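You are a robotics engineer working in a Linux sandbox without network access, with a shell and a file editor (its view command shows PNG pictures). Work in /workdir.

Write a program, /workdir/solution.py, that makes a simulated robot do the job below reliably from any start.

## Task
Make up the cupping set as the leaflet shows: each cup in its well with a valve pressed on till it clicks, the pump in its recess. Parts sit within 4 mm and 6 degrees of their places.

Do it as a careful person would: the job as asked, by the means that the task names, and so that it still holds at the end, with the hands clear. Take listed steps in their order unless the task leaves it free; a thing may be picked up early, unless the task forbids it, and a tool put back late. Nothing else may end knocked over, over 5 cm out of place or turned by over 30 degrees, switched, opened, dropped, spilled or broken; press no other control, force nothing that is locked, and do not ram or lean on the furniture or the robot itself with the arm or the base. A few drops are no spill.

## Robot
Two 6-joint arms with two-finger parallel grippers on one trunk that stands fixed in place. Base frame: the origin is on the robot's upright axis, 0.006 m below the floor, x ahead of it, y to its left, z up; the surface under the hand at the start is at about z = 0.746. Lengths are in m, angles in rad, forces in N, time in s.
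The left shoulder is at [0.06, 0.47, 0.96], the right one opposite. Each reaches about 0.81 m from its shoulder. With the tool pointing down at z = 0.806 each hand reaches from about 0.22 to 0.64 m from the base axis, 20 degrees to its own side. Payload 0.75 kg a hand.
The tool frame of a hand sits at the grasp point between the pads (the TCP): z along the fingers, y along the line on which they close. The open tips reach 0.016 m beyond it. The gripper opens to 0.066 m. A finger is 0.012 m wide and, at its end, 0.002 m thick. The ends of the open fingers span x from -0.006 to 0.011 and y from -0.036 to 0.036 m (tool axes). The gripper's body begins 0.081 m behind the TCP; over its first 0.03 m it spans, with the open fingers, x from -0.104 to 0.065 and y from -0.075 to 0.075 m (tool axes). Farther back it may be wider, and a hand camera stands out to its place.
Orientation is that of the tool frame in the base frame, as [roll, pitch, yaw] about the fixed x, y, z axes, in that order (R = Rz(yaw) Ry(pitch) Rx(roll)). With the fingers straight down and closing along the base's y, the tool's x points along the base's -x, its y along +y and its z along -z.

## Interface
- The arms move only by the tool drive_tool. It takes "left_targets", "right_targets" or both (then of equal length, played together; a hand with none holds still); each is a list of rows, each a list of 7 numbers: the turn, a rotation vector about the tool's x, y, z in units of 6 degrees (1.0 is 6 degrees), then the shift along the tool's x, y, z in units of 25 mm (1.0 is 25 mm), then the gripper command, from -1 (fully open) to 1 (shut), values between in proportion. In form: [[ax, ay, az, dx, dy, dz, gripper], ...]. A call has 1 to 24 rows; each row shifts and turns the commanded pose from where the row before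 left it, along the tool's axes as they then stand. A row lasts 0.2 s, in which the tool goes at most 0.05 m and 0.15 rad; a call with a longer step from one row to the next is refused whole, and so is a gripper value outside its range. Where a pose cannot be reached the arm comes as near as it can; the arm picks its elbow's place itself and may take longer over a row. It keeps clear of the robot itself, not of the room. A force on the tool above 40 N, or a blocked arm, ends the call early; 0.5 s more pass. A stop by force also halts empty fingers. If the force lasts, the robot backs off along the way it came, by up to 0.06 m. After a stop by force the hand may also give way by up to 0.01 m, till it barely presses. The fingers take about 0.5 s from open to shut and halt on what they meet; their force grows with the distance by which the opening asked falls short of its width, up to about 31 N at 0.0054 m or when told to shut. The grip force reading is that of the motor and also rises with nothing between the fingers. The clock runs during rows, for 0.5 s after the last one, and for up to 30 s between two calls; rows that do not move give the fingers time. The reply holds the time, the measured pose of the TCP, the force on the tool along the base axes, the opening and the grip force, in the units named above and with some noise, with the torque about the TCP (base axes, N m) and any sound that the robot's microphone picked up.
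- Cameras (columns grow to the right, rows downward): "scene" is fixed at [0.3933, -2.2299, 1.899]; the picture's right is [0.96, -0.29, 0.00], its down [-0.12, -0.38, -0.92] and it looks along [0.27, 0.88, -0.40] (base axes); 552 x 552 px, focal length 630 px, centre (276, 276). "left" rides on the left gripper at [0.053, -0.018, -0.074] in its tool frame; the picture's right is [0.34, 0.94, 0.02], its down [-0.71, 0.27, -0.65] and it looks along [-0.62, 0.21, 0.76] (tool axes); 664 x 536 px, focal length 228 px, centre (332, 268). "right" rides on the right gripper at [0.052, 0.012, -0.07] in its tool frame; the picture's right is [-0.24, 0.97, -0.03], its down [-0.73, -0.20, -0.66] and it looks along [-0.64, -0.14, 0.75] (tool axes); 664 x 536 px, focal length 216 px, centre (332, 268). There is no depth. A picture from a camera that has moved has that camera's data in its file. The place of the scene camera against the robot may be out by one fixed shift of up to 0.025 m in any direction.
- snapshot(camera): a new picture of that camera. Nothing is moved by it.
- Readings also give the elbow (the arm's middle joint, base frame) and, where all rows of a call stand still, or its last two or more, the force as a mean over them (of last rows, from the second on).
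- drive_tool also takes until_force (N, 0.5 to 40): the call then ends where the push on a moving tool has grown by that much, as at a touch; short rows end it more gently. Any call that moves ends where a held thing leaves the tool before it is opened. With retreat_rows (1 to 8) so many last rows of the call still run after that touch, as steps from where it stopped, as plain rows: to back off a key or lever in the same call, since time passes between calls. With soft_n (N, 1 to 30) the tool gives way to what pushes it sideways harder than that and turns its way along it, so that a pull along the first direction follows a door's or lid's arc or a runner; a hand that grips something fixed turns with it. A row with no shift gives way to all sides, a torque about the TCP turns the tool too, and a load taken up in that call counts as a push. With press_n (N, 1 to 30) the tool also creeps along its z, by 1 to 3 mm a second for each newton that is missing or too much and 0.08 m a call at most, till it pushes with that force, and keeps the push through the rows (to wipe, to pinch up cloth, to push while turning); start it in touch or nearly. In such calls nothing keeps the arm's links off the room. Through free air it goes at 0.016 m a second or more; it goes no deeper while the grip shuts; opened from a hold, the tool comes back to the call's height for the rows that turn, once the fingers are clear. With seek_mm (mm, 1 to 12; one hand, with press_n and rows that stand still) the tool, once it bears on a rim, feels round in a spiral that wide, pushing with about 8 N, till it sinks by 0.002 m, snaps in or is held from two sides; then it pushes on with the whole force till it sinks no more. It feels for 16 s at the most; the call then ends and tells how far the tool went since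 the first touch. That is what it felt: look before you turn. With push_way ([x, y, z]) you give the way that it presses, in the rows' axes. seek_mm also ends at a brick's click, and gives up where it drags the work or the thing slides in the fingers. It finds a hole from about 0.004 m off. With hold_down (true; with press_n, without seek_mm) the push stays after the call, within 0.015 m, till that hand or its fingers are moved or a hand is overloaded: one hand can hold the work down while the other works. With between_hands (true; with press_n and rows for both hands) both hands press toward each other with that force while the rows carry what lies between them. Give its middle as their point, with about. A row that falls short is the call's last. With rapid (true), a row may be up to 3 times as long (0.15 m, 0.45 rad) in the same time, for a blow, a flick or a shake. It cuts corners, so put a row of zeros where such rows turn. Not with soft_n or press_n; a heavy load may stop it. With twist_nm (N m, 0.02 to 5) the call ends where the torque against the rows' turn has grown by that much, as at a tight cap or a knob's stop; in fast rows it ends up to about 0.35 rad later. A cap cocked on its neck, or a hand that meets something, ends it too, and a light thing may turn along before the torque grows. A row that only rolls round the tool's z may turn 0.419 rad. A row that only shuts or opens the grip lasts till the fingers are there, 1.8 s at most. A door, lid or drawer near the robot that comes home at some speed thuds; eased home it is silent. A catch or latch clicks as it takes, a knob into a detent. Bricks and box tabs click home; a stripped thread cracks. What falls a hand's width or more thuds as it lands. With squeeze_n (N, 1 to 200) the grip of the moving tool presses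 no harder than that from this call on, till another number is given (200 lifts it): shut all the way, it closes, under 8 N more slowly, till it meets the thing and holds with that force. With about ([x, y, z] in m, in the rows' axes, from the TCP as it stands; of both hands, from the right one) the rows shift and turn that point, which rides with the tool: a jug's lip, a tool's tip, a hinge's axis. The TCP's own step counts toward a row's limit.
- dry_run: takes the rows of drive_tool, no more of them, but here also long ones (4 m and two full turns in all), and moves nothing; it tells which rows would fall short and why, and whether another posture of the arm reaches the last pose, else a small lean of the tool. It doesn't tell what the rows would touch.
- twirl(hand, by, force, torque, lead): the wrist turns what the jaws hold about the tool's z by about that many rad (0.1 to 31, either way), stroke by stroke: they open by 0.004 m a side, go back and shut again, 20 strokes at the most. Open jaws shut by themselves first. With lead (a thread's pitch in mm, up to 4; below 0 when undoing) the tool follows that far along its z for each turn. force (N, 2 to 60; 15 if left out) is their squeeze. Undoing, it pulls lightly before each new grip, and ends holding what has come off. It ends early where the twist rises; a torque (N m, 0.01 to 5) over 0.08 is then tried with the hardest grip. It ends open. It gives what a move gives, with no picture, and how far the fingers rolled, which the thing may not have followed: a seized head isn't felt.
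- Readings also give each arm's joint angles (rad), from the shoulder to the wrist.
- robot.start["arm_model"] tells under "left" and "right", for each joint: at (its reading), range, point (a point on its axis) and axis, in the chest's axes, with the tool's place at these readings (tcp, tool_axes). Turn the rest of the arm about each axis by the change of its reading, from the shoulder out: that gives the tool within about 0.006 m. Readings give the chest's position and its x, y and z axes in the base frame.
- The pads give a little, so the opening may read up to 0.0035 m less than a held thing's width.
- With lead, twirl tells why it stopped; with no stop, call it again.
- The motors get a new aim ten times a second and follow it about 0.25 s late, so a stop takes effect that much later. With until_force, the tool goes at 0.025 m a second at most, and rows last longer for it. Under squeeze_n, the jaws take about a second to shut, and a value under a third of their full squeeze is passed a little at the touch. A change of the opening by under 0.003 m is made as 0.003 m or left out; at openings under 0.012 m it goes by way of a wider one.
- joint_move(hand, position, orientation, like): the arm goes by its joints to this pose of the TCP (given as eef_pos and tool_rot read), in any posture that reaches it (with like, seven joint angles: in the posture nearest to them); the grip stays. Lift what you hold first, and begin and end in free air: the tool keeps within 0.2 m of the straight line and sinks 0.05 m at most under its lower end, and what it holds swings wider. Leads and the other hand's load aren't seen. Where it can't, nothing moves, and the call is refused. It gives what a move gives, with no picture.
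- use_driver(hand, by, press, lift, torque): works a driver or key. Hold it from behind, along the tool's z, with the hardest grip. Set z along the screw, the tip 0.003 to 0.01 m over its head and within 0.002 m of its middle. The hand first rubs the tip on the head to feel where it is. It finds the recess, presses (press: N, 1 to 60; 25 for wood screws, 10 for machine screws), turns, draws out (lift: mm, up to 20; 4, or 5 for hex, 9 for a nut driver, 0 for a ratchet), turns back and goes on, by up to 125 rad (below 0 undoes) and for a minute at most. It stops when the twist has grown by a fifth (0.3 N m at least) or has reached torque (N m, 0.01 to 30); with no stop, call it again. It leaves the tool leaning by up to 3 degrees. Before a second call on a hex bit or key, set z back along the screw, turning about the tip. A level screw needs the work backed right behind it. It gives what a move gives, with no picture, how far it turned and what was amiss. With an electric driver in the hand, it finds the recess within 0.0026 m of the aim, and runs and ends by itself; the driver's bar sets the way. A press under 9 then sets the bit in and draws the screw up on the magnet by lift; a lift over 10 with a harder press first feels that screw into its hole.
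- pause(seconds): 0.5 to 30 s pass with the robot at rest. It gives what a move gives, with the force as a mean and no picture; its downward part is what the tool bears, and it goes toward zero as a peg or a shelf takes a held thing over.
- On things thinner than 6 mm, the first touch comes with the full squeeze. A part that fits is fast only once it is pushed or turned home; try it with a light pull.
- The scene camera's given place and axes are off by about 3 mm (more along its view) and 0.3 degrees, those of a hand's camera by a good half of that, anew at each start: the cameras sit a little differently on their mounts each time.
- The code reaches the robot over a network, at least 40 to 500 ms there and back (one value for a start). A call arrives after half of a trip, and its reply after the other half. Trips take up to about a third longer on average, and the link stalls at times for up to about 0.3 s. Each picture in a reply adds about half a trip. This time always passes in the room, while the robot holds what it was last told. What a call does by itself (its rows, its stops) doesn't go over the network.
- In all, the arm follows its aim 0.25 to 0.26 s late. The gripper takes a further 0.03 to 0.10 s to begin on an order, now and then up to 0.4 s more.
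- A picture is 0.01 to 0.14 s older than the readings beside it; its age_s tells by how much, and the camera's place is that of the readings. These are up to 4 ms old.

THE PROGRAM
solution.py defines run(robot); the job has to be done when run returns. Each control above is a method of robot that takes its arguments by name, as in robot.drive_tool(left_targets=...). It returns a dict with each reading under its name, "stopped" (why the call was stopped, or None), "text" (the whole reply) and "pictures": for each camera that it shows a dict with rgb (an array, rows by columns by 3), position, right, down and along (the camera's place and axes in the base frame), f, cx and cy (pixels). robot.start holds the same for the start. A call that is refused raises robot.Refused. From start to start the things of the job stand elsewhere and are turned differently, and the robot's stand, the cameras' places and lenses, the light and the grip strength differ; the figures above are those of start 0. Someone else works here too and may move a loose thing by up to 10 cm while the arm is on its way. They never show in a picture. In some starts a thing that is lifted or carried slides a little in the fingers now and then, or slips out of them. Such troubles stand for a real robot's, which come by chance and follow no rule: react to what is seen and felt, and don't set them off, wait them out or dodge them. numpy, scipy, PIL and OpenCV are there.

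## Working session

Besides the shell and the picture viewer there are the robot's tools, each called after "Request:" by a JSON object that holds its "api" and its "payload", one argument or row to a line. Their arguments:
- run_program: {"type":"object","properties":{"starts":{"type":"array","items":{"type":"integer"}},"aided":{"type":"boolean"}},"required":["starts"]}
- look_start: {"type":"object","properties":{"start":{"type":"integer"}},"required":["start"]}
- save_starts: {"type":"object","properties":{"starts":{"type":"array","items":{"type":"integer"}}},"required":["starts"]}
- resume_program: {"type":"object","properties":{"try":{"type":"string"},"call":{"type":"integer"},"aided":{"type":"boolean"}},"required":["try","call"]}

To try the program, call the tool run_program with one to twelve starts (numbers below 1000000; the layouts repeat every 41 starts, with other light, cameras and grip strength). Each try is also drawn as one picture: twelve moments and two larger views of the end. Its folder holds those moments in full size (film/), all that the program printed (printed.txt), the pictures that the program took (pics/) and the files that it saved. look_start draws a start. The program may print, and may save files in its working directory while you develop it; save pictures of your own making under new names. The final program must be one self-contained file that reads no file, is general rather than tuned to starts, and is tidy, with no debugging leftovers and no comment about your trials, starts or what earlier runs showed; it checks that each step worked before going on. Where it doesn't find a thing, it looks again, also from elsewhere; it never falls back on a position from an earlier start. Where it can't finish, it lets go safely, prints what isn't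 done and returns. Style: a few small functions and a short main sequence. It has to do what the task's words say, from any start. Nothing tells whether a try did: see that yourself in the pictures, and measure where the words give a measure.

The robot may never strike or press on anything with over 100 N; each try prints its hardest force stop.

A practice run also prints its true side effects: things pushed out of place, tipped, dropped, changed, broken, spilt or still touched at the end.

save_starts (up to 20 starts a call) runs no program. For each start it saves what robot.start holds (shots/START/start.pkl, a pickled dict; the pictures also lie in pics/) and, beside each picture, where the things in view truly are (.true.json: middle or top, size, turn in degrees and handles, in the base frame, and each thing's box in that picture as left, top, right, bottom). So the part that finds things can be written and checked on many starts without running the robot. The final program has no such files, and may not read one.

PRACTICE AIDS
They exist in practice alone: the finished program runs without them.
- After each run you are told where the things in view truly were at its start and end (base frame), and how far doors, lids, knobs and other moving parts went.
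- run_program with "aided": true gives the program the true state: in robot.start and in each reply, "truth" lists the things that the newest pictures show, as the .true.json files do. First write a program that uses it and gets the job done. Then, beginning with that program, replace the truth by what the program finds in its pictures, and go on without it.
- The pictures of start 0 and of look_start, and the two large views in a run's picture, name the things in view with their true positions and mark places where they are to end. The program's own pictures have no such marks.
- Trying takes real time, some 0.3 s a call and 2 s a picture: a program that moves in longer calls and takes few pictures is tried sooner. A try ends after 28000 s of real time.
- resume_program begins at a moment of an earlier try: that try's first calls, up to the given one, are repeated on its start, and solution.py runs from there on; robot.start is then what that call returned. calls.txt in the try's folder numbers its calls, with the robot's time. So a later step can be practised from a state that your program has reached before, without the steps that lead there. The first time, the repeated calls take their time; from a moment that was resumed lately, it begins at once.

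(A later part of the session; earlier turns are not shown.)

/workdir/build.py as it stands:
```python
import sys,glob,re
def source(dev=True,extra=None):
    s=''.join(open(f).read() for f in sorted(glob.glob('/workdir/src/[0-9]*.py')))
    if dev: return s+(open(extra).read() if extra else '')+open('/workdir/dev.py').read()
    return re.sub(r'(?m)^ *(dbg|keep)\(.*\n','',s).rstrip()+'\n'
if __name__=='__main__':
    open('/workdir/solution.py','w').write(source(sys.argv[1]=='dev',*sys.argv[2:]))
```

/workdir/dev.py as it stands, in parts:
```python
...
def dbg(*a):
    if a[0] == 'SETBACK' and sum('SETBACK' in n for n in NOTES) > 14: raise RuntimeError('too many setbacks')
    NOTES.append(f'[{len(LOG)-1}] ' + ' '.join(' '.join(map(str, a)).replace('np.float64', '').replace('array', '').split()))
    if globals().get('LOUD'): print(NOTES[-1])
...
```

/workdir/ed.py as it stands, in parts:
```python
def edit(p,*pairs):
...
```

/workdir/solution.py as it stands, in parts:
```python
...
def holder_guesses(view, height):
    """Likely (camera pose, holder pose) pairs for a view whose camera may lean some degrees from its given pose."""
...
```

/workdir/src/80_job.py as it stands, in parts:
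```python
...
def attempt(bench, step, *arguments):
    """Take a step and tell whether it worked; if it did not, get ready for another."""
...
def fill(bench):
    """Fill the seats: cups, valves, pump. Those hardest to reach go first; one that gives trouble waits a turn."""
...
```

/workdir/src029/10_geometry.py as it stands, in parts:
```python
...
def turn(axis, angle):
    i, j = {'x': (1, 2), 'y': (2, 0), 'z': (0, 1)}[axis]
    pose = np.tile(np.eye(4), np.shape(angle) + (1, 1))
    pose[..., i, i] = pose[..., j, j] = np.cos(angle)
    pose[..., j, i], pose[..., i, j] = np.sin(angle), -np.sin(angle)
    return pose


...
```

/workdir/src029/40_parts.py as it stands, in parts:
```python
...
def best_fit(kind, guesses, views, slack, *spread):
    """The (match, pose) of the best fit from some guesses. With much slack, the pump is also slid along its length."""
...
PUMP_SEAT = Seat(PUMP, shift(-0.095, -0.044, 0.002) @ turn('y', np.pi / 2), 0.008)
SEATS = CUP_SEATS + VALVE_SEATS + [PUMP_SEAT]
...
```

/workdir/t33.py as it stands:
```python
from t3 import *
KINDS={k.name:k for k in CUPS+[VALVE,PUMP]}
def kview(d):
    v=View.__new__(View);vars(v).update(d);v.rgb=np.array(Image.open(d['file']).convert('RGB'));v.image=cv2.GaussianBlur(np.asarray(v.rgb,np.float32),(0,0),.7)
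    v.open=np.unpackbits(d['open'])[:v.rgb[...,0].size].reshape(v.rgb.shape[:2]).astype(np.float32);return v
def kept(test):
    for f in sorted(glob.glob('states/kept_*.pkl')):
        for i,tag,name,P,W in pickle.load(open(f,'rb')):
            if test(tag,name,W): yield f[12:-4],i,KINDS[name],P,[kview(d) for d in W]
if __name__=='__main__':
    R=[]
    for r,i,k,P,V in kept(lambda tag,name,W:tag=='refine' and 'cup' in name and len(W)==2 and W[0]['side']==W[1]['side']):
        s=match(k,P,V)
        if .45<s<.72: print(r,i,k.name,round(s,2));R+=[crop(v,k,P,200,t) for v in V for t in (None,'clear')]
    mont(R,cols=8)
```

View /tmp/m.png

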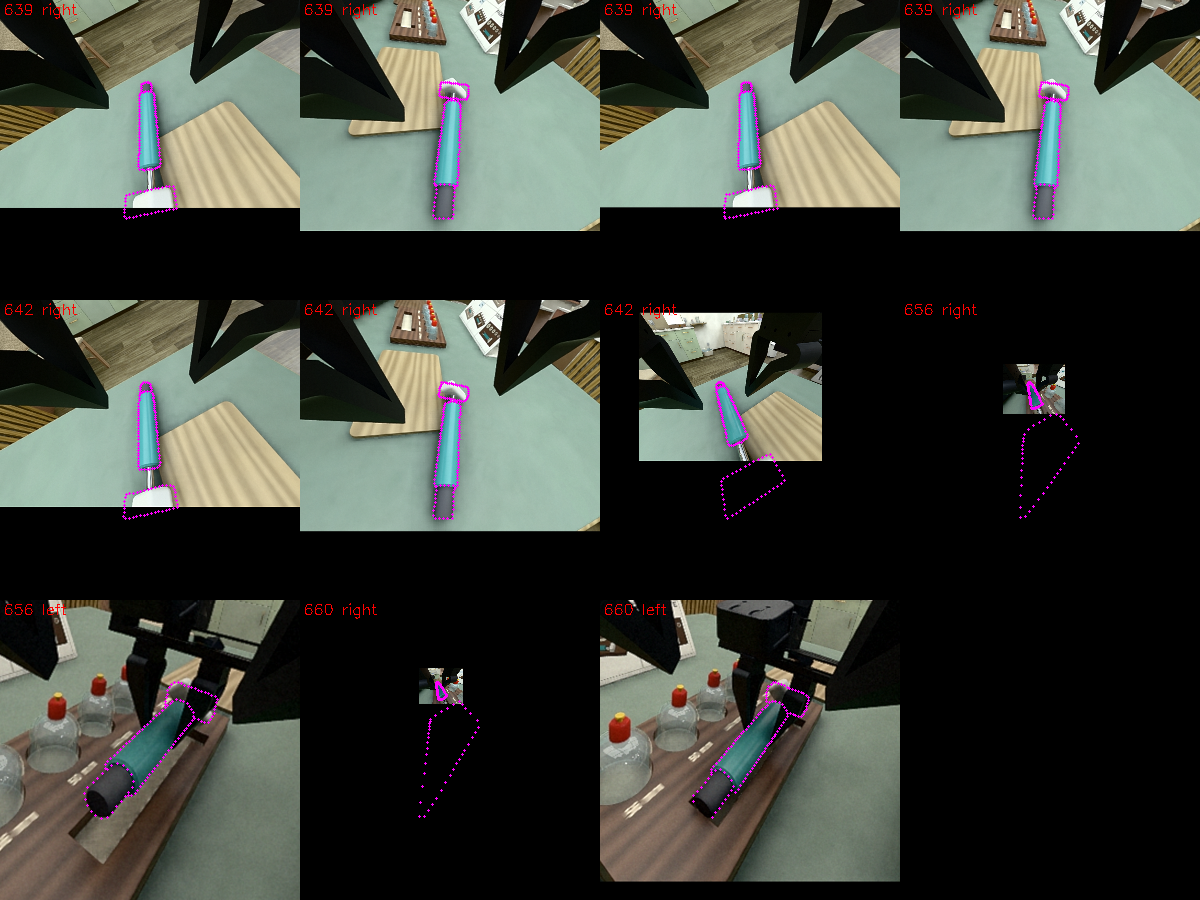

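```bash
cd /workdir && cat > t65.py <<'E'
from t33 import *
seen=set()
for r,i,k,P,V in kept(lambda tag,name,W:tag=='refine' and name=='pump' and len(W)==2 and W[0]['side']==W[1]['side']):
    if (r,i) in seen: continue
    seen.add((r,i))
    out=[]
    for roll in (0,-.7,.7):
        s,Q=best_fit(k,[P@turn('z',roll)],V,.005);out.append((round(s,2),round(np.degrees(np.arcsin(Q[2,1])))))
    print(r,i,out)
E
python3 t65.py | sed 's/np.float64//g'
```

```text
023_start11 536 [((0.9), 2), ((0.83), -40), ((0.83), 38)]
023_start11 559 [((0.9), -1), ((0.82), -46), ((0.84), 41)]
023_start14 476 [((0.9), 0), ((0.89), -39), ((0.85), 34)]
023_start14 592 [((0.9), -2), ((0.81), -46), ((0.82), 38)]
023_start14 628 [((0.84), 0), ((0.74), -44), ((0.74), 37)]
023_start14 663 [((0.8), 0), ((0.7), -44), ((0.68), 39)]
023_start14 698 [((0.8), 0), ((0.71), -45), ((0.69), 39)]
023_start14 735 [((0.85), 0), ((0.74), -43), ((0.73), 39)]
023_start15 604 [((0.92), 0), ((0.89), -43), ((0.86), 44)]
023_start15 627 [((0.88), 0), ((0.8), -34), ((0.81), 33)]
023_start18 485 [((0.91), -1), ((0.86), -37), ((0.85), 45)]
023_start19 535 [((0.92), 1), ((0.82), -38), ((0.83), 44)]
023_start19 579 [((0.75), 1), ((0.69), -31), ((0.71), 28)]
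023_start26 540 [((0.88), 1), ((0.83), -35), ((0.83), 31)]
023_start30 603 [((0.89), 0), ((0.86), -38), ((0.81), 35)]
023_start30 624 [((0.94), -3), ((0.88), -44), ((0.9), 18)]
023_start32 624 [((0.91), 3), ((0.87), -33), ((0.85), 27)]
023_start32 647 [((0.88), -2), ((0.83), -37), ((0.84), 19)]
024_start146 626 [((0.94), 10), ((0.88), -33), ((0.86), 53)]
024_start146 674 [((0.76), 0), ((0.65), -44), ((0.66), 42)]
024_start62 432 [((0.9), 0), ((0.82), -43), ((0.83), 39)]
024_start62 609 [((0.91), 0), ((0.77), -37), ((0.82), 40)]
026_start212 449 [((0.92), -1), ((0.87), -40), ((0.86), 31)]
026_start212 647 [((0.91), -1), ((0.84), -40), ((0.84), 33)]
026_start212 758 [((0.92), 0), ((0.85), -38), ((0.84), 34)]
026_start215 592 [((0.88), 1), ((0.88), -39), ((0.84), 27)]
027_start226 442 [((0.9), 0), ((0.83), -44), ((0.84), 41)]
028_start228 614 [((0.9), 10), ((0.85), -36), ((0.81), 56)]
028_start228 639 [((0.82), -3), ((0.85), -55), ((0.91), 43)]
```

```bash
cd /workdir && cat > e_.py <<'E'
from ed import edit
edit(80,
('''        return short < play
''','''        return short < play + 0.0004 * attempt * (seat is PUMP_SEAT)    # the fingers may meet the holder beside it
'''),
('''        for _ in range(3):
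            fill(bench)
            if any(attempt(bench, inspect) for _ in range(3)) and all(map(bench.part_in, SEATS)):
                break
''','''        fill(bench)
        for _ in range(2):
            if any(attempt(bench, inspect) for _ in range(3)) and all(map(bench.part_in, SEATS)):
                break
            fill(bench)
'''))
E
python3 e_.py && grep -n "attempt" src/80_job.py
```

```text
110:        return short < play + 0.0004 * attempt * (seat is PUMP_SEAT)    # the fingers may meet the holder beside it
114:    for attempt in range(10):
116:        if not attempt or offset(seat.kind, arm.pose() @ arm.hold, aim)[0] > 0.004:
119:        aim = shift(*0.0006 * np.sqrt(attempt) * circle(8)[3 * attempt % 8] - drift) @ aim
235:def attempt(bench, step, *arguments):
263:        setbacks[seat] += not attempt(bench, advance, seat)
297:    if any(attempt(bench, survey) for _ in range(3)):
300:            if any(attempt(bench, inspect) for _ in range(3)) and all(map(bench.part_in, SEATS)):
303:        any(attempt(bench, withdraw) for _ in range(3))
```

```bash
cd /workdir && sed -i '100,125s/\battempt\b/catches/g' src/80_job.py && sed -n 103,135p src/80_job.py && python3 build.py dev && cp -r src src031 && cat src/30_vision.py
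```

```text
    """Lower the held part into or onto its seat. Whenever it catches, lift it and aim anew, a little to one side."""
    def go_to(height, **options):
        return arm.place(shift(z=height) @ aim, arm.hold, seat is not PUMP_SEAT, **options)[2]

    def sinks_to(height, play):
        short = go_to(height, tries=1, stride=0.003, free=False)
        dbg('sinks', round(1000 * (short + height), 1), arm.sensed('force')[2])
        return short < play + 0.0004 * catches * (seat is PUMP_SEAT)    # the fingers may meet the holder beside it

    bench.sounds.clear()
    drift = np.zeros(2)    # how far a valve has strayed sideways on its way down
    for catches in range(10):
        aim = aim_at(bench, arm, seat)
        if not catches or offset(seat.kind, arm.pose() @ arm.hold, aim)[0] > 0.004:
            go_to(seat.depth + 0.005)
            aim = aim_at(bench, arm, seat)
        aim = shift(*0.0006 * np.sqrt(catches) * circle(8)[3 * catches % 8] - drift) @ aim
        go_to(seat.depth + 0.002, tries=4)
        dbg('above', (arm.pose() @ arm.hold - aim)[:3, 3] * 1000, arm.joints().round(2).tolist())
        sunk = all(map(sinks_to, (seat.depth - 0.006, 0), (0.0047, 0.006) if seat.under else (0.0035, 0.004)))
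        dbg('lowered', sunk, (arm.pose() @ arm.hold - aim)[:3, 3] * 1000, arm.sensed('force'))
        if sunk and seat.under:
            aim = aim_at(bench, arm, seat)
            dbg('offset', offset(seat.kind, arm.pose() @ arm.hold, aim) * 1000)
            sunk = offset(seat.kind, arm.pose() @ arm.hold, aim).max() < 0.0065 and press(arm)
        if sunk or arm.clicked():
            return
        dbg('CAUGHT')
        off = (arm.pose() @ arm.hold - aim)[:3, 3]
        if seat.under:
            drift = (drift + np.clip(off[:2], -0.003, 0.003)) / 2
        arm.lift(seat.depth + 0.005 - off[2])
    raise Setback(f'{seat.name} does not go in')
# ---------------------------------------------------------------- pictures

# What each kind of surface is richer in than the things around it.
TINTS = {
    'light': lambda r, g, b: g,
    'dark': lambda r, g, b: -g,
    'wood': lambda r, g, b: 2 * r - 3 * g,
    'clear': lambda r, g, b: 800 * (b + 10) / (np.maximum(r, g) + 10),
    'red': lambda r, g, b: r - g,
    'yellow': lambda r, g, b: g - b,
    'teal': lambda r, g, b: b - r,
}


def camera_pose(picture):
    axes = Rotation.from_matrix(np.c_[picture['right'], picture['down'], picture['along']])
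    return frame(picture['position'], axes.as_matrix())


class View:
    """A hand camera's picture with the camera's pose."""

    def __init__(self, arm, picture):
        self.arm, self.reading, self.given = arm, arm.reading(), camera_pose(picture)
        self.focal, self.centre = picture['f'], np.array([picture['cx'], picture['cy']]) - 0.5
        self.image = cv2.GaussianBlur(np.asarray(picture['rgb'], np.float32), (0, 0), 0.7)
        self.pose = self.calibrated(arm.error, arm.mount)
        self.open, self.lowest = np.zeros(self.image.shape[:2], np.float32), 0
        self.open[3:-len(self.open) // 6, 3:-3] = 1
        self.hide_fingers(arm, arm.mount)

    def calibrated(self, error, mount):
        true, read = self.arm.forward(np.array([self.reading + error, self.reading]))
        return true @ inverse(read) @ self.given @ inverse(self.arm.given_mount) @ mount

    def hide_fingers(self, arm, seen_from):
        """Take an arm's fingers out of the open part of the picture, given the camera's pose in that tool's frame."""
        hand = np.zeros(self.open.shape, np.uint8)
        for finger in finger_points(float(arm.sensed('opening')), FINGER[:, 0]):
            for ends in zip(finger, finger[1:]):
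                cv2.fillConvexPoly(hand, cv2.convexHull(self.project(np.vstack(ends), seen_from).astype(np.int32)), 1)
        black = cv2.dilate(hand, np.ones((25, 25))) & (self.image.max(2) < 55) & (np.ptp(self.image, axis=2) < 25)
        self.open[cv2.dilate(black, np.ones((5, 5))) | cv2.erode(hand, np.ones((15, 15))) > 0] = 0

    def project(self, points, pose=None):
        pose = self.pose if pose is None else pose
        seen = (points - pose[:3, 3]) @ pose[:3, :3]
        return seen[..., :2] / np.maximum(seen[..., 2:], 0.003) * self.focal + self.centre

    def scale(self, point):
        """Pixels per metre at a point."""
        return self.focal / length(point - self.pose[:3, 3])

    def sample(self, pixels, layer=None):
        layer = self.image if layer is None else layer
        places = pixels.astype(np.float32).reshape(len(pixels), -1, 2)
        return cv2.remap(layer, places, None, cv2.INTER_LINEAR).reshape(pixels.shape[:-1] + layer.shape[2:])

    def shows(self, pixels):
        return self.sample(pixels, self.open) > 0.99

    def tint(self, pixels, name):
        return TINTS[name](*np.moveaxis(self.sample(pixels), -1, 0))

    def hue(self, pixels):
        """The colours of some pixels, whatever their lightness."""
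        levels = np.log(self.sample(pixels) + 5)
        return levels - levels.mean(-1, keepdims=True)

    def falls(self, pixels, name):
        """How much a tint falls over two steps along rows of pixels; for white, any change of colour counts."""
        if name == 'white':
            colours = self.sample(pixels)
            return length(colours[:, :-2] - colours[:, 2:])
        tints = self.tint(pixels, name)
        return tints[:, :-2] - tints[:, 2:]

    def edges(self, outline, reach):
        """Look across each point of an outline for the place where its tint falls away.

        Gives the points whose edge was found, its pixels, their outward normals, and how many were in sight.
        """
        found, in_sight = [np.zeros((0, 7))], 0
        steps = np.arange(-reach - 1, reach + 1.01, 0.5)
        for points, normals, name in outline:
            if not len(points):
                continue
            pixels = self.project(points)
            fall = self.falls(pixels[:, None] + steps[:, None] * normals[:, None], name)
            peaks = fall[:, 1:-1] * (fall[:, 1:-1] >= fall[:, 2:]) * (fall[:, 1:-1] > fall[:, :-2])
            best, each = (peaks * np.exp(-0.5 * (steps[2:-2] / reach) ** 2)).argmax(1), range(len(points))
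            before, peak, after = (fall[each, best + k] for k in range(3))
            between = np.clip((before - after) / np.minimum(before - 2 * peak + after, -1e-6), -1, 1) / 4
            edge = pixels + (steps[best + 2] + between)[:, None] * normals
            visible = self.shows(pixels) & self.shows(edge)
            found.append(np.c_[points, edge, normals][visible & (peaks[each, best] > 4)])
            in_sight += visible.sum()
        return *np.split(np.vstack(found), [3, 5], axis=1), in_sight

    def misfit(self, edges, moved=np.eye(4), pose=None):
        points, pixels, normals, _ = edges
        return ((self.project(carry(moved, points), pose) - pixels) * normals).sum(1)

    def contrasts(self, outline):
        """For each point of an outline in sight, from -1 to 1, how plainly its tint falls away just there."""
        edges, values = self.edges(outline, 3), [np.zeros(0)]
        offset = np.linalg.solve(edges[2].T @ edges[2] + 8 * np.eye(2), -edges[2].T @ self.misfit(edges))
        for points, normals, name in outline:
            if len(points):
                steps = np.arange(-4, 5)[:, None] * max(1, 0.0008 * self.scale(points[0]))
                pixels = (self.project(points) + offset)[:, None] + steps * normals[:, None]
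                falls = self.falls(pixels, name)
                plain = np.tanh(falls[:, 3] / 10) * np.minimum(1, 1.2 * abs(falls[:, 3]) / (abs(falls).max(1) + 1e-6))
                if name == 'red':    # wood is reddish too, but far less so
                    plain *= np.clip(5 * self.hue(pixels[:, 2]) @ [1, -1, 0] - 1.5, 0, 1)
                values.append(plain[self.shows(pixels[:, 3:6]).all(1)])
        return np.concatenate(values)

    def agreement(self, outline, within=1.0):
        """How many points of an outline lie on an edge, and how many are in sight."""
        edges = self.edges(outline, 3)
        return np.array([(abs(self.misfit(edges)) < within).sum(), edges[3]])


# ---------------------------------------------------------------- the holder

# The holder's frame lies in the middle of its top, x along the wells from the broadest, y away from the recess.
HOLDER = np.array([0.158, 0.085, 0.022])
WELLS = np.array([[-115, 40, 29], [-45.5, 40, 26], [18, 40, 23], [75.5, 40, 20], [127, 40, 17]]) / 1000
RECESS = np.array([[-94, -60], [72, -60], [72, -74], [96, -74], [96, -14], [72, -14], [72, -28], [-94, -28]]) / 1000
DEPTH = 0.013


def along_polygon(corners, step=0.005):
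    """Points along a counter-clockwise polygon in the plane z = 0, and their outward normals."""
    points, normals = [], []
    for a, b in zip(corners, np.roll(corners, -1, 0)):
        count = max(1, int(length(b - a) / step))
        points += [[*(a + (b - a) * (k + 0.5) / count), 0] for k in range(count)]
        normals += [np.cross([*unit(b - a), 0], UP)] * count
    return np.array(points), np.array(normals)


def circle(count):
    angles = np.arange(count) * 2 * np.pi / count
    return np.c_[np.cos(angles), np.sin(angles)]


BORDER = along_polygon(HOLDER[:2] * [[-1, -1], [1, -1], [1, 1], [-1, 1]])
RIMS = [np.vstack(both) for both in zip(along_polygon(RECESS),
                                        *(along_polygon(well[:2] + 1.009 * well[2] * circle(32)) for well in WELLS))]


def inside_hollows(points):
    """How far points of the holder's frame lie inside a well or the recess, seen from above."""
    flat = points[..., None, :2]
    slots = np.minimum(flat - RECESS[[0, 2]], [[RECESS[4, 0], RECESS[6, 1]], RECESS[4]] - flat).min(-1)
    return np.maximum((WELLS[:, 2] - length(flat - WELLS[:, :2])).max(-1), slots.max(-1))


def holder_outline(view, holder):
    """The holder's edges that show from a view, as (points, outward normals in the picture, tint)."""
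    eye = carry(inverse(holder), view.pose[:3, 3])
    (border, outward), (rim, wall) = BORDER, RIMS
    facing = ((eye - border) * outward).sum(1) > 0
    floor = rim - DEPTH * UP
    behind_rim = inside_hollows(rim + (rim - eye) * DEPTH / eye[2])
    floor_shows = (inside_hollows(floor + (eye - floor) * DEPTH / (eye[2] + DEPTH)) > 0.002) & (behind_rim < -0.002)
    outline = []
    for points, normals, chosen, name in ((border, outward, ~facing, 'wood'), (border, outward, facing, 'light'),
                                          (rim, wall, behind_rim > 0.002, 'light'),
                                          (rim, wall, behind_rim < -0.002, 'dark'),
                                          (floor, wall, floor_shows, 'light')):
        points, normals = carry(holder, points[chosen]), normals[chosen] @ holder[:3, :3].T
        along = unit(view.project(points + 1e-4 * np.cross(UP, normals)) - view.project(points))
        outline.append((points, along[:, ::-1] * [-1, 1], name))
    return outline


def align(view, holder, reaches, spread):
    """Correct a view's pose by the holder's edges; gives the share of them that then fit."""
    start, change = view.pose, np.zeros(6)
    for reach in reaches:
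        edges = view.edges(holder_outline(view, holder), reach)
        change = robust_fit(lambda six: view.misfit(edges, pose=start @ nudge(six)), change,
                            np.repeat(spread, 3), reach / 5, rounds=2)
        view.pose = start @ nudge(change)
    fitting, in_sight = view.agreement(holder_outline(view, holder))
    return (length(change[:3]) < 0.12 and length(change[3:]) < 0.25) * fitting / max(in_sight, 150)


def shows_hollows(view, holder):
    """Whether the floors of the wells and the recess are plainly lighter than the top around them."""
    eye = carry(inverse(holder), view.pose[:3, 3])
    top = grid(np.arange(-0.15, 0.15, 0.004), np.arange(-0.08, 0.08, 0.004), [0])
    pixels = view.project(carry(holder, top))
    light, shown = view.tint(pixels, 'light'), view.shows(pixels)
    at_top, at_floor = inside_hollows(top), inside_hollows(top + (top - eye) * DEPTH / eye[2])
    floors, wood = light[shown & (np.minimum(at_top, at_floor) > 0.002)], light[shown & (at_top < -0.003)]
    return min(len(floors), len(wood)) > 150 and np.percentile(floors, 50) > 1.15 * np.percentile(wood, 80)


def holder_guesses(view, height):
    """Likely (camera pose, holder pose) pairs for a view whose camera may lean some degrees from its given pose."""
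    cell, start, guesses = 0.005, view.pose, []
    xs, ys, local = np.arange(0.05, 0.95, cell), np.arange(-0.75, 0.75, cell), np.arange(-38, 39) * cell
    stencils = {}
    for yaw in np.radians(np.arange(-180, 180, 6)):
        points = carry(turn('z', -yaw), grid(local, local, [0])).reshape(len(local), len(local), 3)
        beyond = (abs(points[..., :2]) - HOLDER[:2]).max(-1)
        hollow, rim = inside_hollows(points) > 0, (beyond > 0) & (beyond < 0.02)
        top = (beyond <= 0) & ~hollow
        stencils[yaw] = (1.3 * hollow / hollow.sum() + 0.7 * rim / rim.sum() - 2 * top / top.sum()).astype(np.float32)
    for lean in grid([-0.09, 0, 0.09], [-0.09, 0, 0.09], [0]):
        pose = frame(start[:3, 3], nudge([0, 0, 0, *lean])[:3, :3] @ start[:3, :3])
        pixels = view.project(grid(xs, ys, [height]).reshape(len(xs), len(ys), 3), pose)
        light, shown = np.log(view.tint(pixels, 'light') + 30), view.shows(pixels)
        light = np.tanh(4 * (light - np.median(light[shown]) + 0.15)) * shown
        for yaw, stencil in stencils.items():
            _, score, _, (j, i) = cv2.minMaxLoc(cv2.matchTemplate(light, stencil, cv2.TM_CCORR))
            guesses.append((score, pose, shift(xs[i + 38], ys[j + 38], height) @ turn('z', yaw)))
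    return [guess[1:] for guess in sorted(guesses, key=lambda guess: -guess[0])[:6]]


def sight_holder(view, expected=None):
    """The camera's pose in the holder's frame, or None if the picture does not show the holder."""
    start, best, result = view.pose, 0.55, None
    for search in (False, True):
        if search:
            guesses = holder_guesses(view, 0.765 if expected is None else expected[2, 3])
        else:
            guesses = [] if expected is None else [(start, expected)]
        for view.pose, holder in guesses:
            share = align(view, holder, (14, 10, 7, 5, 3, 2, 2), (0.05, 0.2)) * shows_hollows(view, holder)
            if share > best:
                best, result = share, inverse(holder) @ view.pose
            if share > 0.8:
                break
        view.pose = start
        if best > 0.7:
            break
    return result


def calibrate(arms, sightings):
    """Fit the joints' errors, the cameras' mounts and the holder's pose to (view, camera in holder) pairs.

    Gives the holder's pose and which of the sightings agree with it.
    """
    view, seen_from = sightings[0]
    rough = view.pose @ inverse(seen_from)
    rough = shift(*rough[:3, 3]) @ turn('z', np.arctan2(rough[1, 0], rough[0, 0]))

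    def unpack(values):
        fixes = {arm: (row[:6], nudge(row[6:]) @ arm.given_mount) for arm, row in zip(arms, values[4:].reshape(2, 12))}
        return rough @ shift(*values[:3]) @ turn('z', values[3]), fixes

    def misfit(values):
        holder, fixes = unpack(values)
        return np.concatenate([difference(holder, view.calibrated(*fixes[view.arm]) @ inverse(seen_from))
                               / np.repeat([0.0015, 0.006], 3) / length(seen_from[:3, 3])
                               for view, seen_from in sightings])

    spread = np.r_[0.2, 0.2, 0.2, 0.5, np.tile([0.03, 0.005, 0.006, 0.08, 0.02, 0.06] + [0.0015] * 3 + [0.003] * 3, 2)]
    values = robust_fit(lambda at: misfit(at) / 30, np.zeros(28), spread * 30, 1)
    values = robust_fit(lambda at: misfit(at) / 3, values, spread * 3, 1, rounds=2)
    holder, fixes = unpack(values)
    for arm in arms:
        arm.error, arm.mount = fixes[arm]
    return holder, abs(misfit(values)).reshape(-1, 6).max(1) < 8
```

```bash
cd /workdir && python3 build.py final && python3 -c "import solution" && wc solution.py && awk 'length>120' solution.py; grep -n -i -E "dbg|keep\(|truth|pickle|open\(|start [0-9]|trial|earlier run" solution.py; python3 - <<'E'
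import ast,re,collections
src=open('/workdir/solution.py').read();t=ast.parse(src)
loads=collections.Counter(n.id for n in ast.walk(t) if isinstance(n,ast.Name) and isinstance(n.ctx,ast.Load))
loads.update(n.attr for n in ast.walk(t) if isinstance(n,ast.Attribute) and isinstance(n.ctx,ast.Load))
for n in ast.walk(t):
    if isinstance(n,(ast.FunctionDef,ast.ClassDef)) and not loads[n.name] and n.name not in('__init__','run'): print('unused def',n.name)
    if isinstance(n,ast.Attribute) and isinstance(n.ctx,ast.Store) and not loads[n.attr]: print('unused attr',n.attr)
    if isinstance(n,(ast.Import,ast.ImportFrom)):
        for a in n.names:
            if not loads[a.asname or a.name]: print('unused import',a.name)
    if isinstance(n,ast.FunctionDef):
        L={m.id for m in ast.walk(n) if isinstance(m,ast.Name) and isinstance(m.ctx,ast.Load)}
        S={m.id for m in ast.walk(n) if isinstance(m,ast.Name) and isinstance(m.ctx,ast.Store)}|{a.arg for a in n.args.args}
        if S-L-{'_','self'}: print('unused local',n.name,S-L-{'_','self'})
for n in t.body:
    if isinstance(n,ast.Assign):
        for m in ast.walk(n):
            if isinstance(m,ast.Name) and isinstance(m.ctx,ast.Store) and not loads[m.id]: print('unused global',m.id)
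print(sorted(((n.end_lineno-n.lineno+1,n.name) for n in ast.walk(t) if isinstance(n,ast.FunctionDef)),reverse=True)[:6])
E
grep -n "#" solution.py | grep -v -- "-----" | cut -c1-150
```

```text
 1583  9620 77524 solution.py
809:    def trial(kind, guesses, slack):
816:    found = [trial(kind, [shift(*spot)], 0.01) for kind in kinds if kind in CUPS]
821:        found.append(trial(kind, guesses, min(0.003 + 0.12 * kind.height, 0.018)))
822:    return [trial(kind, [max(found, key=first)[1]], 0.005) for kind in kinds]
[(29, 'slide_in'), (28, 'choose_move'), (26, 'calibrate'), (25, 'route'), (23, 'fit'), (22, 'aim_at')]
33:TROUBLES = Setback, ValueError, IndexError, cv2.error    # the last three come of fits that have nothing to go by
118:JITTER = np.array([1.3, 1.5, 2.2, 6, 4, 6]) / 1000      # how far each joint scatters about its aim
119:STIFFNESS = np.array([400, 420, 420, 100, 135, 50.])    # N m per rad
120:# Friction leaves a joint about this far from its command after it has turned down (first row) or up its range.
137:        self.part, self.hold = None, None    # what it holds, and that part's pose in the tool
138:        self.span, self.taken_at = 0., None    # the opening on that part, and the tool's pose when it was taken
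190:        kink = abs(pitch - self.error[4])    # a straight wrist makes the readings untrue
238:            self.open_to(self.opening)    # gives the fingers time to close
318:# A finger's cross-sections in the tool frame: z, least and greatest x, inner and outer y beyond half the opening.
336:HAND_BODY = np.vstack([box_points((-0.033, -0.075, -0.11), (0.033, 0.075, -0.075)),       # rail
337:                       box_points((-0.045, -0.04, -0.2), (0.045, 0.04, -0.12), 0.04),     # motor
338:                       box_points((-0.105, -0.026, -0.13), (-0.045, 0.026, -0.081)),      # bracket
339:                       box_points((0.04, -0.033, -0.11), (0.068, 0.033, -0.068))])        # camera
348:TRUNK = np.array([[[-1, -1, 0], [0.172, 0.61, 0.866]],        # the left half of the slab that bears the arms
349:                  [[-1, 0.36, 0], [0.172, 0.58, 0.895]],      # the left arm's foot
350:                  [[-1, 0.405, 0], [0.125, 0.535, 1.02]]])    # the left shoulder
365:# What each kind of surface is richer in than the things around it.
476:                if name == 'red':    # wood is reddish too, but far less so
489:# The holder's frame lies in the middle of its top, x along the wells from the broadest, y away from the recess.
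713:        cup.add_grip(60.5, turn('y', np.pi - lean), 3, 9)    # by its stem
715:        cup.add_grip(16, turn('y', np.pi - lean), 4, 2 * rim)    # near its rim, with the tips
724:        valve.add_grip(11.3, turn('x', np.radians(side + skew)), 1 if skew else 5, 23)    # by both ends
726:        valve.add_grip(9, turn('x', np.pi / 2) @ turn('z', heading) @ turn('y', lean), 5, 23, 2)    # by two corners
728:        valve.add_grip(9, turn('y', np.pi - lean), 1.5, 17)    # with the very tips
860:LEAFLET = np.array([[-0.32, 0.17, -0.1], [0.4, 0.55, 0.25]])    # the room it stands in somewhere, in the holder's frame
861:GAZE = 0.25    # the angle from the fingers' direction at which a hand's camera sees best
881:        # Maps of the distance to a board or the table's edge, to that edge alone, and to the leaflet.
990:            except Stall:    # as may happen where the wrist passes through straight
1023:PLAY = 0.008    # how much wider than a part the fingers open
1347:    if not arm.bears_down():    # as it does if the part has slid down in the fingers
1395:        return short < play + 0.0004 * catches * (seat is PUMP_SEAT)    # the fingers may meet the holder beside it
1398:    drift = np.zeros(2)    # how far a valve has strayed sideways on its way down
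```

```bash
cd /workdir && sed -i 's/\btrial(/fitted(/g' src/40_parts.py && cat > e_.py <<'E'
from ed import edit
edit(30,
('''DEPTH = 0.013
''','''DEPTH = 0.013
ROUGH_TOP = 0.765    # about how high its top lies; only a first guess for the fit
'''),
('''holder_guesses(view, 0.765 if''','''holder_guesses(view, ROUGH_TOP if'''))
E
python3 e_.py && python3 build.py final && python3 -c "import solution" && awk 'length>120' solution.py; rm -rf src031; cp -r src src031; md5sum solution.py
```

```text
92bf88ab82749b30079343002c2cd0f8  solution.py
```

Request:
{"api": "run_program", "payload": {
  "starts": [1001,1002,1003,1004,1005,1006,1007,1008]
}}

```text
start 1001: the program ran to its end; ended at 1279 s after 643 calls; force stops 0; side effects: none; picture: runs/031_start1001/film.png
truly, at the start (base frame, m): cupping holder middle [0.54, 0.013, 0.75], turned -82.0 degrees; broad vacuum cup middle [0.514, 0.284, 0.78], turned 132.0 degrees; large vacuum cup middle [0.414, 0.329, 0.78], turned -81.0 degrees; medium vacuum cup middle [0.487, 0.425, 0.78], turned 122.0 degrees; small vacuum cup middle [0.427, 0.246, 0.78], turned -81.0 degrees; slim vacuum cup middle [0.388, 0.413, 0.78], turned 16.0 degrees; hand pump middle [0.612, -0.265, 0.763], turned 119.0 degrees; red valve middle [0.505, -0.199, 0.759], turned 101.0 degrees; red valve middle [0.557, -0.381, 0.756], turned 76.0 degrees; red valve middle [0.575, -0.413, 0.75], turned 178.0 degrees; red valve middle [0.496, -0.369, 0.747], turned 179.0 degrees; red valve middle [0.532, -0.319, 0.756], turned -25.0 degrees; valve board middle [0.57, -0.284, 0.743], turned -79.0 degrees; vacuum cup board middle [0.459, 0.334, 0.743], turned -81.0 degrees
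truly, at the end (base frame, m): cupping holder middle [0.54, 0.013, 0.75], turned -82.0 degrees; broad vacuum cup middle [0.564, 0.133, 0.779], turned 124.0 degrees; large vacuum cup middle [0.573, 0.064, 0.779], turned 48.0 degrees; medium vacuum cup middle [0.582, 0.0, 0.779], turned -81.0 degrees; small vacuum cup middle [0.591, -0.055, 0.779], turned -113.0 degrees; slim vacuum cup middle [0.597, -0.107, 0.779], turned -47.0 degrees; hand pump middle [0.496, 0.006, 0.762], turned -82.0 degrees; red valve middle [0.582, 0.0, 0.813], turned 22.0 degrees; red valve middle [0.573, 0.064, 0.813], turned 58.0 degrees; red valve middle [0.597, -0.107, 0.813], turned 88.0 degrees; red valve middle [0.564, 0.133, 0.813], turned -165.0 degrees; red valve middle [0.591, -0.055, 0.813], turned -130.0 degrees; vacuum cup board middle [0.459, 0.334, 0.743], turned -81.0 degrees; valve board middle [0.57, -0.284, 0.743], turned -79.0 degrees
Setback: the small cup slipped out of the fingers.
The set is made up.

start 1002: the program ran to its end; ended at 1278 s after 552 calls; force stops 0; side effects: none; picture: runs/031_start1002/film.png
truly, at the start (base frame, m): cupping holder middle [0.448, 0.02, 0.743], turned -86.0 degrees; broad vacuum cup middle [0.345, 0.38, 0.773], turned 176.0 degrees; large vacuum cup middle [0.424, 0.303, 0.773], turned 74.0 degrees; medium vacuum cup middle [0.399, 0.434, 0.773], turned 56.0 degrees; small vacuum cup middle [0.359, 0.256, 0.773], turned -83.0 degrees; slim vacuum cup middle [0.438, 0.385, 0.773], turned 86.0 degrees; hand pump middle [0.484, -0.299, 0.756], turned 84.0 degrees; red valve middle [0.42, -0.201, 0.752], turned 94.0 degrees; red valve middle [0.423, -0.249, 0.752], turned 94.0 degrees; red valve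 middle [0.386, -0.413, 0.74], turned -176.0 degrees; red valve middle [0.534, -0.472, 0.74], turned -85.0 degrees; red valve middle [0.432, -0.307, 0.749], turned 79.0 degrees; valve board middle [0.474, -0.294, 0.736], turned -86.0 degrees; vacuum cup board middle [0.394, 0.343, 0.736], turned -83.0 degrees
truly, at the end (base frame, m): cupping holder middle [0.448, 0.021, 0.743], turned -86.0 degrees; broad vacuum cup middle [0.479, 0.138, 0.772], turned 156.0 degrees; large vacuum cup middle [0.484, 0.068, 0.772], turned 57.0 degrees; medium vacuum cup middle [0.488, 0.005, 0.772], turned -127.0 degrees; small vacuum cup middle [0.494, -0.051, 0.772], turned 94.0 degrees; slim vacuum cup middle [0.498, -0.101, 0.772], turned 17.0 degrees; hand pump middle [0.403, 0.015, 0.755], turned -86.0 degrees; red valve middle [0.479, 0.138, 0.806], turned 112.0 degrees; red valve middle [0.488, 0.005, 0.806], turned -29.0 degrees; red valve middle [0.498, -0.101, 0.806], turned 123.0 degrees; red valve middle [0.494, -0.051, 0.806], turned -120.0 degrees; red valve middle [0.484, 0.068, 0.806], turned 148.0 degrees; vacuum cup board middle [0.394, 0.343, 0.736], turned -83.0 degrees; valve board middle [0.474, -0.294, 0.736], turned -86.0 degrees
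The set is made up.

start 1003: the program ran to its end; ended at 1298 s after 588 calls; force stops 0; side effects: none; picture: runs/031_start1003/film.png
truly, at the start (base frame, m): cupping holder middle [0.422, 0.01, 0.742], turned -93.0 degrees; broad vacuum cup middle [0.478, 0.327, 0.772], turned 83.0 degrees; large vacuum cup middle [0.411, 0.347, 0.772], turned 178.0 degrees; medium vacuum cup middle [0.462, 0.435, 0.772], turned -88.0 degrees; small vacuum cup middle [0.492, 0.258, 0.772], turned -79.0 degrees; slim vacuum cup middle [0.381, 0.413, 0.772], turned 154.0 degrees; hand pump middle [0.401, -0.304, 0.755], turned 79.0 degrees; red valve middle [0.332, -0.213, 0.751], turned 88.0 degrees; red valve middle [0.42, -0.173, 0.74], turned 62.0 degrees; red valve middle [0.344, -0.336, 0.749], turned 6.0 degrees; red valve middle [0.388, -0.476, 0.739], turned 68.0 degrees; red valve middle [0.3, -0.365, 0.749], turned -136.0 degrees; valve board middle [0.377, -0.311, 0.736], turned -92.0 degrees; vacuum cup board middle [0.436, 0.34, 0.736], turned -97.0 degrees; cupping set leaflet middle [0.772, -0.119, 0.864], turned -106.0 degrees
truly, at the end (base frame, m): cupping holder middle [0.422, 0.01, 0.742], turned -93.0 degrees; broad vacuum cup middle [0.468, 0.122, 0.771], turned 63.0 degrees; large vacuum cup middle [0.463, 0.053, 0.771], turned 151.0 degrees; medium vacuum cup middle [0.46, -0.011, 0.771], turned -128.0 degrees; small vacuum cup middle [0.456, -0.068, 0.771], turned -1.0 degrees; slim vacuum cup middle [0.455, -0.118, 0.771], turned 85.0 degrees; hand pump middle [0.378, 0.011, 0.754], turned -93.0 degrees; red valve middle [0.46, -0.011, 0.805], turned 45.0 degrees; red valve middle [0.455, -0.118, 0.805], turned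 -40.0 degrees; red valve middle [0.463, 0.053, 0.805], turned -128.0 degrees; red valve middle [0.456, -0.068, 0.805], turned 0.0 degrees; red valve middle [0.468, 0.122, 0.805], turned 94.0 degrees; valve board middle [0.378, -0.311, 0.736], turned -92.0 degrees; vacuum cup board middle [0.436, 0.34, 0.736], turned -97.0 degrees
The set is made up.

start 1004: the program ran to its end; ended at 1131 s after 554 calls; force stops 0; side effects: none; picture: runs/031_start1004/film.png
truly, at the start (base frame, m): cupping holder middle [0.385, 0.02, 0.743], turned -76.0 degrees; broad vacuum cup middle [0.361, 0.289, 0.773], turned 80.0 degrees; large vacuum cup middle [0.31, 0.357, 0.773], turned 7.0 degrees; medium vacuum cup middle [0.244, 0.394, 0.773], turned -122.0 degrees; small vacuum cup middle [0.265, 0.229, 0.773], turned -76.0 degrees; slim vacuum cup middle [0.186, 0.402, 0.773], turned 49.0 degrees; hand pump middle [0.487, -0.308, 0.756], turned 98.0 degrees; red valve middle [0.38, -0.227, 0.752], turned 106.0 degrees; red valve middle [0.368, -0.453, 0.74], turned -11.0 degrees; red valve middle [0.447, -0.404, 0.749], turned -132.0 degrees; red valve middle [0.457, -0.185, 0.749], turned 108.0 degrees; red valve middle [0.408, -0.357, 0.749], turned -33.0 degrees; vacuum cup board middle [0.289, 0.32, 0.736], turned -76.0 degrees; valve board middle [0.452, -0.305, 0.736], turned -74.0 degrees
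truly, at the end (base frame, m): cupping holder middle [0.385, 0.02, 0.743], turned -76.0 degrees; broad vacuum cup middle [0.396, 0.141, 0.772], turned 63.0 degrees; large vacuum cup middle [0.413, 0.074, 0.772], turned -17.0 degrees; medium vacuum cup middle [0.427, 0.012, 0.772], turned 111.0 degrees; small vacuum cup middle [0.44, -0.042, 0.772], turned 60.0 degrees; slim vacuum cup middle [0.456, -0.093, 0.772], turned 149.0 degrees; hand pump middle [0.342, 0.008, 0.755], turned -76.0 degrees; red valve middle [0.427, 0.012, 0.806], turned 158.0 degrees; red valve middle [0.456, -0.093, 0.806], turned 28.0 degrees; red valve middle [0.396, 0.141, 0.806], turned -136.0 degrees; red valve middle [0.44, -0.042, 0.806], turned -145.0 degrees; red valve middle [0.413, 0.074, 0.806], turned -119.0 degrees; vacuum cup board middle [0.292, 0.319, 0.736], turned -77.0 degrees; valve board middle [0.452, -0.305, 0.736], turned -74.0 degrees
The set is made up.

start 1005: the program ran to its end; ended at 1389 s after 660 calls; force stops 0; side effects: none; picture: runs/031_start1005/film.png
truly, at the start (base frame, m): cupping holder middle [0.579, -0.028, 0.758], turned -100.0 degrees; broad vacuum cup middle [0.632, 0.214, 0.788], turned -9.0 degrees; large vacuum cup middle [0.567, 0.289, 0.788], turned -94.0 degrees; medium vacuum cup middle [0.644, 0.338, 0.788], turned -118.0 degrees; small vacuum cup middle [0.561, 0.205, 0.788], turned -94.0 degrees; slim vacuum cup middle [0.589, 0.375, 0.788], turned 105.0 degrees; hand pump middle [0.511, -0.342, 0.771], turned -103.0 degrees; red valve middle [0.383, -0.501, 0.756], turned 106.0 degrees; red valve middle [0.569, -0.219, 0.756], turned 125.0 degrees; red valve middle [0.532, -0.212, 0.756],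 turned 156.0 degrees; red valve middle [0.467, -0.358, 0.765], turned -63.0 degrees; red valve middle [0.403, -0.389, 0.765], turned -116.0 degrees; valve board middle [0.482, -0.335, 0.752], turned -103.0 degrees; vacuum cup board middle [0.612, 0.284, 0.752], turned -94.0 degrees
truly, at the end (base frame, m): cupping holder middle [0.579, -0.028, 0.758], turned -100.0 degrees; broad vacuum cup middle [0.639, 0.079, 0.787], turned 21.0 degrees; large vacuum cup middle [0.625, 0.009, 0.787], turned -104.0 degrees; medium vacuum cup middle [0.614, -0.053, 0.787], turned -169.0 degrees; small vacuum cup middle [0.607, -0.109, 0.787], turned -134.0 degrees; slim vacuum cup middle [0.596, -0.161, 0.787], turned 45.0 degrees; hand pump middle [0.536, -0.021, 0.77], turned -100.0 degrees; red valve middle [0.639, 0.079, 0.821], turned 102.0 degrees; red valve middle [0.607, -0.109, 0.821], turned -162.0 degrees; red valve middle [0.625, 0.009, 0.821], turned -153.0 degrees; red valve middle [0.596, -0.161, 0.821], turned -165.0 degrees; red valve middle [0.614, -0.053, 0.821], turned -139.0 degrees; valve board middle [0.481, -0.335, 0.752], turned -102.0 degrees; vacuum cup board middle [0.612, 0.284, 0.752], turned -94.0 degrees
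Setback: the fingers did not close on the valve.
The set is made up.

start 1006: the program ran to its end; ended at 1196 s after 556 calls; force stops 0; side effects: none; picture: runs/031_start1006/film.png
truly, at the start (base frame, m): cupping holder middle [0.388, -0.009, 0.753], turned -94.0 degrees; broad vacuum cup middle [0.445, 0.278, 0.783], turned -12.0 degrees; large vacuum cup middle [0.335, 0.303, 0.783], turned -93.0 degrees; medium vacuum cup middle [0.457, 0.382, 0.783], turned -32.0 degrees; small vacuum cup middle [0.331, 0.219, 0.783], turned -93.0 degrees; slim vacuum cup middle [0.319, 0.392, 0.783], turned -148.0 degrees; hand pump middle [0.399, -0.307, 0.766], turned -93.0 degrees; red valve middle [0.35, -0.436, 0.759], turned 88.0 degrees; red valve middle [0.288, -0.303, 0.762], turned 90.0 degrees; red valve middle [0.274, -0.337, 0.762], turned -45.0 degrees; red valve middle [0.275, -0.396, 0.759], turned 30.0 degrees; red valve middle [0.312, -0.42, 0.759], turned -115.0 degrees; vacuum cup board middle [0.38, 0.299, 0.746], turned -93.0 degrees; valve board middle [0.336, -0.351, 0.746], turned -90.0 degrees; cupping set leaflet middle [0.641, -0.081, 0.875], turned -93.0 degrees
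truly, at the end (base frame, m): cupping holder middle [0.388, -0.009, 0.753], turned -94.0 degrees; broad vacuum cup middle [0.435, 0.102, 0.782], turned -30.0 degrees; large vacuum cup middle [0.431, 0.033, 0.782], turned -114.0 degrees; medium vacuum cup middle [0.425, -0.031, 0.782], turned -74.0 degrees; small vacuum cup middle [0.424, -0.087, 0.782], turned 84.0 degrees; slim vacuum cup middle [0.418, -0.14, 0.782], turned 121.0 degrees; hand pump middle [0.344, -0.006, 0.765], turned -95.0 degrees; red valve middle [0.424, -0.087, 0.816], turned -161.0 degrees; red valve middle [0.425, -0.031, 0.816], turned 175.0 degrees; red valve middle [0.431, 0.033, 0.816], turned 127.0 degrees; red valve middle [0.435, 0.102, 0.816], turned 153.0 degrees; red valve middle [0.418, -0.14, 0.816], turned -176.0 degrees; valve board middle [0.339, -0.352, 0.746], turned -89.0 degrees; vacuum cup board middle [0.38, 0.299, 0.746], turned -93.0 degrees
The set is made up.

start 1007: the program ran to its end; ended at 1242 s after 617 calls; force stops 0; side effects: none; picture: runs/031_start1007/film.png
truly, at the start (base frame, m): cupping holder middle [0.371, 0.081, 0.756], turned -77.0 degrees; broad vacuum cup middle [0.319, 0.396, 0.786], turned 124.0 degrees; large vacuum cup middle [0.231, 0.356, 0.786], turned -76.0 degrees; medium vacuum cup middle [0.283, 0.468, 0.786], turned 57.0 degrees; small vacuum cup middle [0.251, 0.274, 0.786], turned -76.0 degrees; slim vacuum cup middle [0.192, 0.433, 0.786], turned -167.0 degrees; hand pump middle [0.511, -0.362, 0.768], turned 83.0 degrees; red valve middle [0.393, -0.308, 0.762], turned -20.0 degrees; red valve middle [0.389, -0.09, 0.753], turned 73.0 degrees; red valve middle [0.47, -0.209, 0.762], turned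 -35.0 degrees; valve board middle [0.422, -0.247, 0.749], turned -78.0 degrees; vacuum cup board middle [0.275, 0.365, 0.749], turned -76.0 degrees; cupping set leaflet middle [0.68, 0.178, 0.877], turned -77.0 degrees
truly, at the end (base frame, m): cupping holder middle [0.371, 0.081, 0.756], turned -77.0 degrees; broad vacuum cup middle [0.385, 0.202, 0.785], turned 100.0 degrees; large vacuum cup middle [0.399, 0.135, 0.785], turned -89.0 degrees; medium vacuum cup middle [0.413, 0.072, 0.785], turned -30.0 degrees; small vacuum cup middle [0.428, 0.016, 0.785], turned 20.0 degrees; slim vacuum cup middle [0.439, -0.034, 0.785], turned 76.0 degrees; hand pump middle [0.329, 0.072, 0.768], turned -77.0 degrees; red valve middle [0.413, 0.072, 0.819], turned 175.0 degrees; red valve middle [0.385, 0.202, 0.819], turned 92.0 degrees; red valve middle [0.399, 0.135, 0.819], turned -169.0 degrees; red valve middle [0.428, 0.016, 0.819], turned -174.0 degrees; red valve middle [0.439, -0.034, 0.819], turned -82.0 degrees; vacuum cup board middle [0.275, 0.365, 0.749], turned -76.0 degrees; valve board middle [0.421, -0.247, 0.749], turned -78.0 degrees
Setback: the large cup is not where it was expected.
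Setback: the valve is not where it was expected.
The set is made up.

start 1008: the program ran to its end; ended at 1286 s after 570 calls; force stops 0; side effects: none; picture: runs/031_start1008/film.png
truly, at the start (base frame, m): cupping holder middle [0.393, -0.114, 0.761], turned -96.0 degrees; broad vacuum cup middle [0.446, 0.152, 0.791], turned 105.0 degrees; large vacuum cup middle [0.362, 0.197, 0.791], turned -84.0 degrees; medium vacuum cup middle [0.452, 0.276, 0.791], turned -37.0 degrees; small vacuum cup middle [0.371, 0.114, 0.791], turned -84.0 degrees; slim vacuum cup middle [0.33, 0.259, 0.791], turned 29.0 degrees; hand pump middle [0.366, -0.395, 0.774], turned 69.0 degrees; red valve middle [0.301, -0.304, 0.77], turned 85.0 degrees; red valve middle [0.296, -0.352, 0.77], turned 85.0 degrees; red valve middle [0.315, -0.415, 0.767], turned 35.0 degrees; red valve middle [0.242, -0.467, 0.758], turned -127.0 degrees; red valve middle [0.341, -0.575, 0.758], turned 14.0 degrees; vacuum cup board middle [0.407, 0.2, 0.754], turned -84.0 degrees; valve board middle [0.339, -0.404, 0.754], turned -95.0 degrees; cupping set leaflet middle [0.642, -0.226, 0.882], turned -98.0 degrees
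truly, at the end (base frame, m): cupping holder middle [0.393, -0.114, 0.761], turned -96.0 degrees; broad vacuum cup middle [0.443, -0.002, 0.79], turned 94.0 degrees; large vacuum cup middle [0.439, -0.074, 0.79], turned 33.0 degrees; medium vacuum cup middle [0.431, -0.135, 0.79], turned -95.0 degrees; small vacuum cup middle [0.425, -0.193, 0.79], turned 114.0 degrees; slim vacuum cup middle [0.422, -0.244, 0.79], turned -30.0 degrees; hand pump middle [0.349, -0.112, 0.773], turned -95.0 degrees; red valve middle [0.443, -0.002, 0.824], turned -21.0 degrees; red valve middle [0.422, -0.244, 0.824], turned 101.0 degrees; red valve middle [0.431, -0.135, 0.824], turned -133.0 degrees; red valve middle [0.425, -0.193, 0.824], turned -163.0 degrees; red valve middle [0.439, -0.074, 0.824], turned 11.0 degrees; valve board middle [0.339, -0.404, 0.754], turned -95.0 degrees; vacuum cup board middle [0.407, 0.2, 0.754], turned -84.0 degrees; cupping set leaflet middle [0.642, -0.226, 0.882], turned -98.0 degrees
The set is made up.
```

```bash
cd /workdir; ls runs/031_start1001 runs/031_start1001/film; cat runs/031_start1001/printed.txt; sed -n '1,3p;400,403p' runs/031_start1001/calls.txt | cut -c1-250; grep -c -i -E "click|snap" runs/031_start100*/calls.txt
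```

```text
runs/031_start1001:
calls.txt
film
film.png
pics
printed.txt
solution.py

runs/031_start1001/film:
00_0s.png
01_45s.png
02_93s.png
03_149s.png
04_216s.png
05_307s.png
06_433s.png
07_603s.png
08_830s.png
09_970s.png
10_1139s.png
11_1279s.png
Setback: the small cup slipped out of the fingers.
The set is made up.
1 2.0 s joint_move
2 3.5 s joint_move
3 7.0 s drive_tool
400 790.3 s drive_tool
401 791.7 s drive_tool
402 793.7 s drive_tool
403 795.2 s drive_tool
runs/031_start1001/calls.txt:180
runs/031_start1002/calls.txt:157
runs/031_start1003/calls.txt:161
runs/031_start1004/calls.txt:153
runs/031_start1005/calls.txt:171
runs/031_start1006/calls.txt:153
runs/031_start1007/calls.txt:167
runs/031_start1008/calls.txt:157
```

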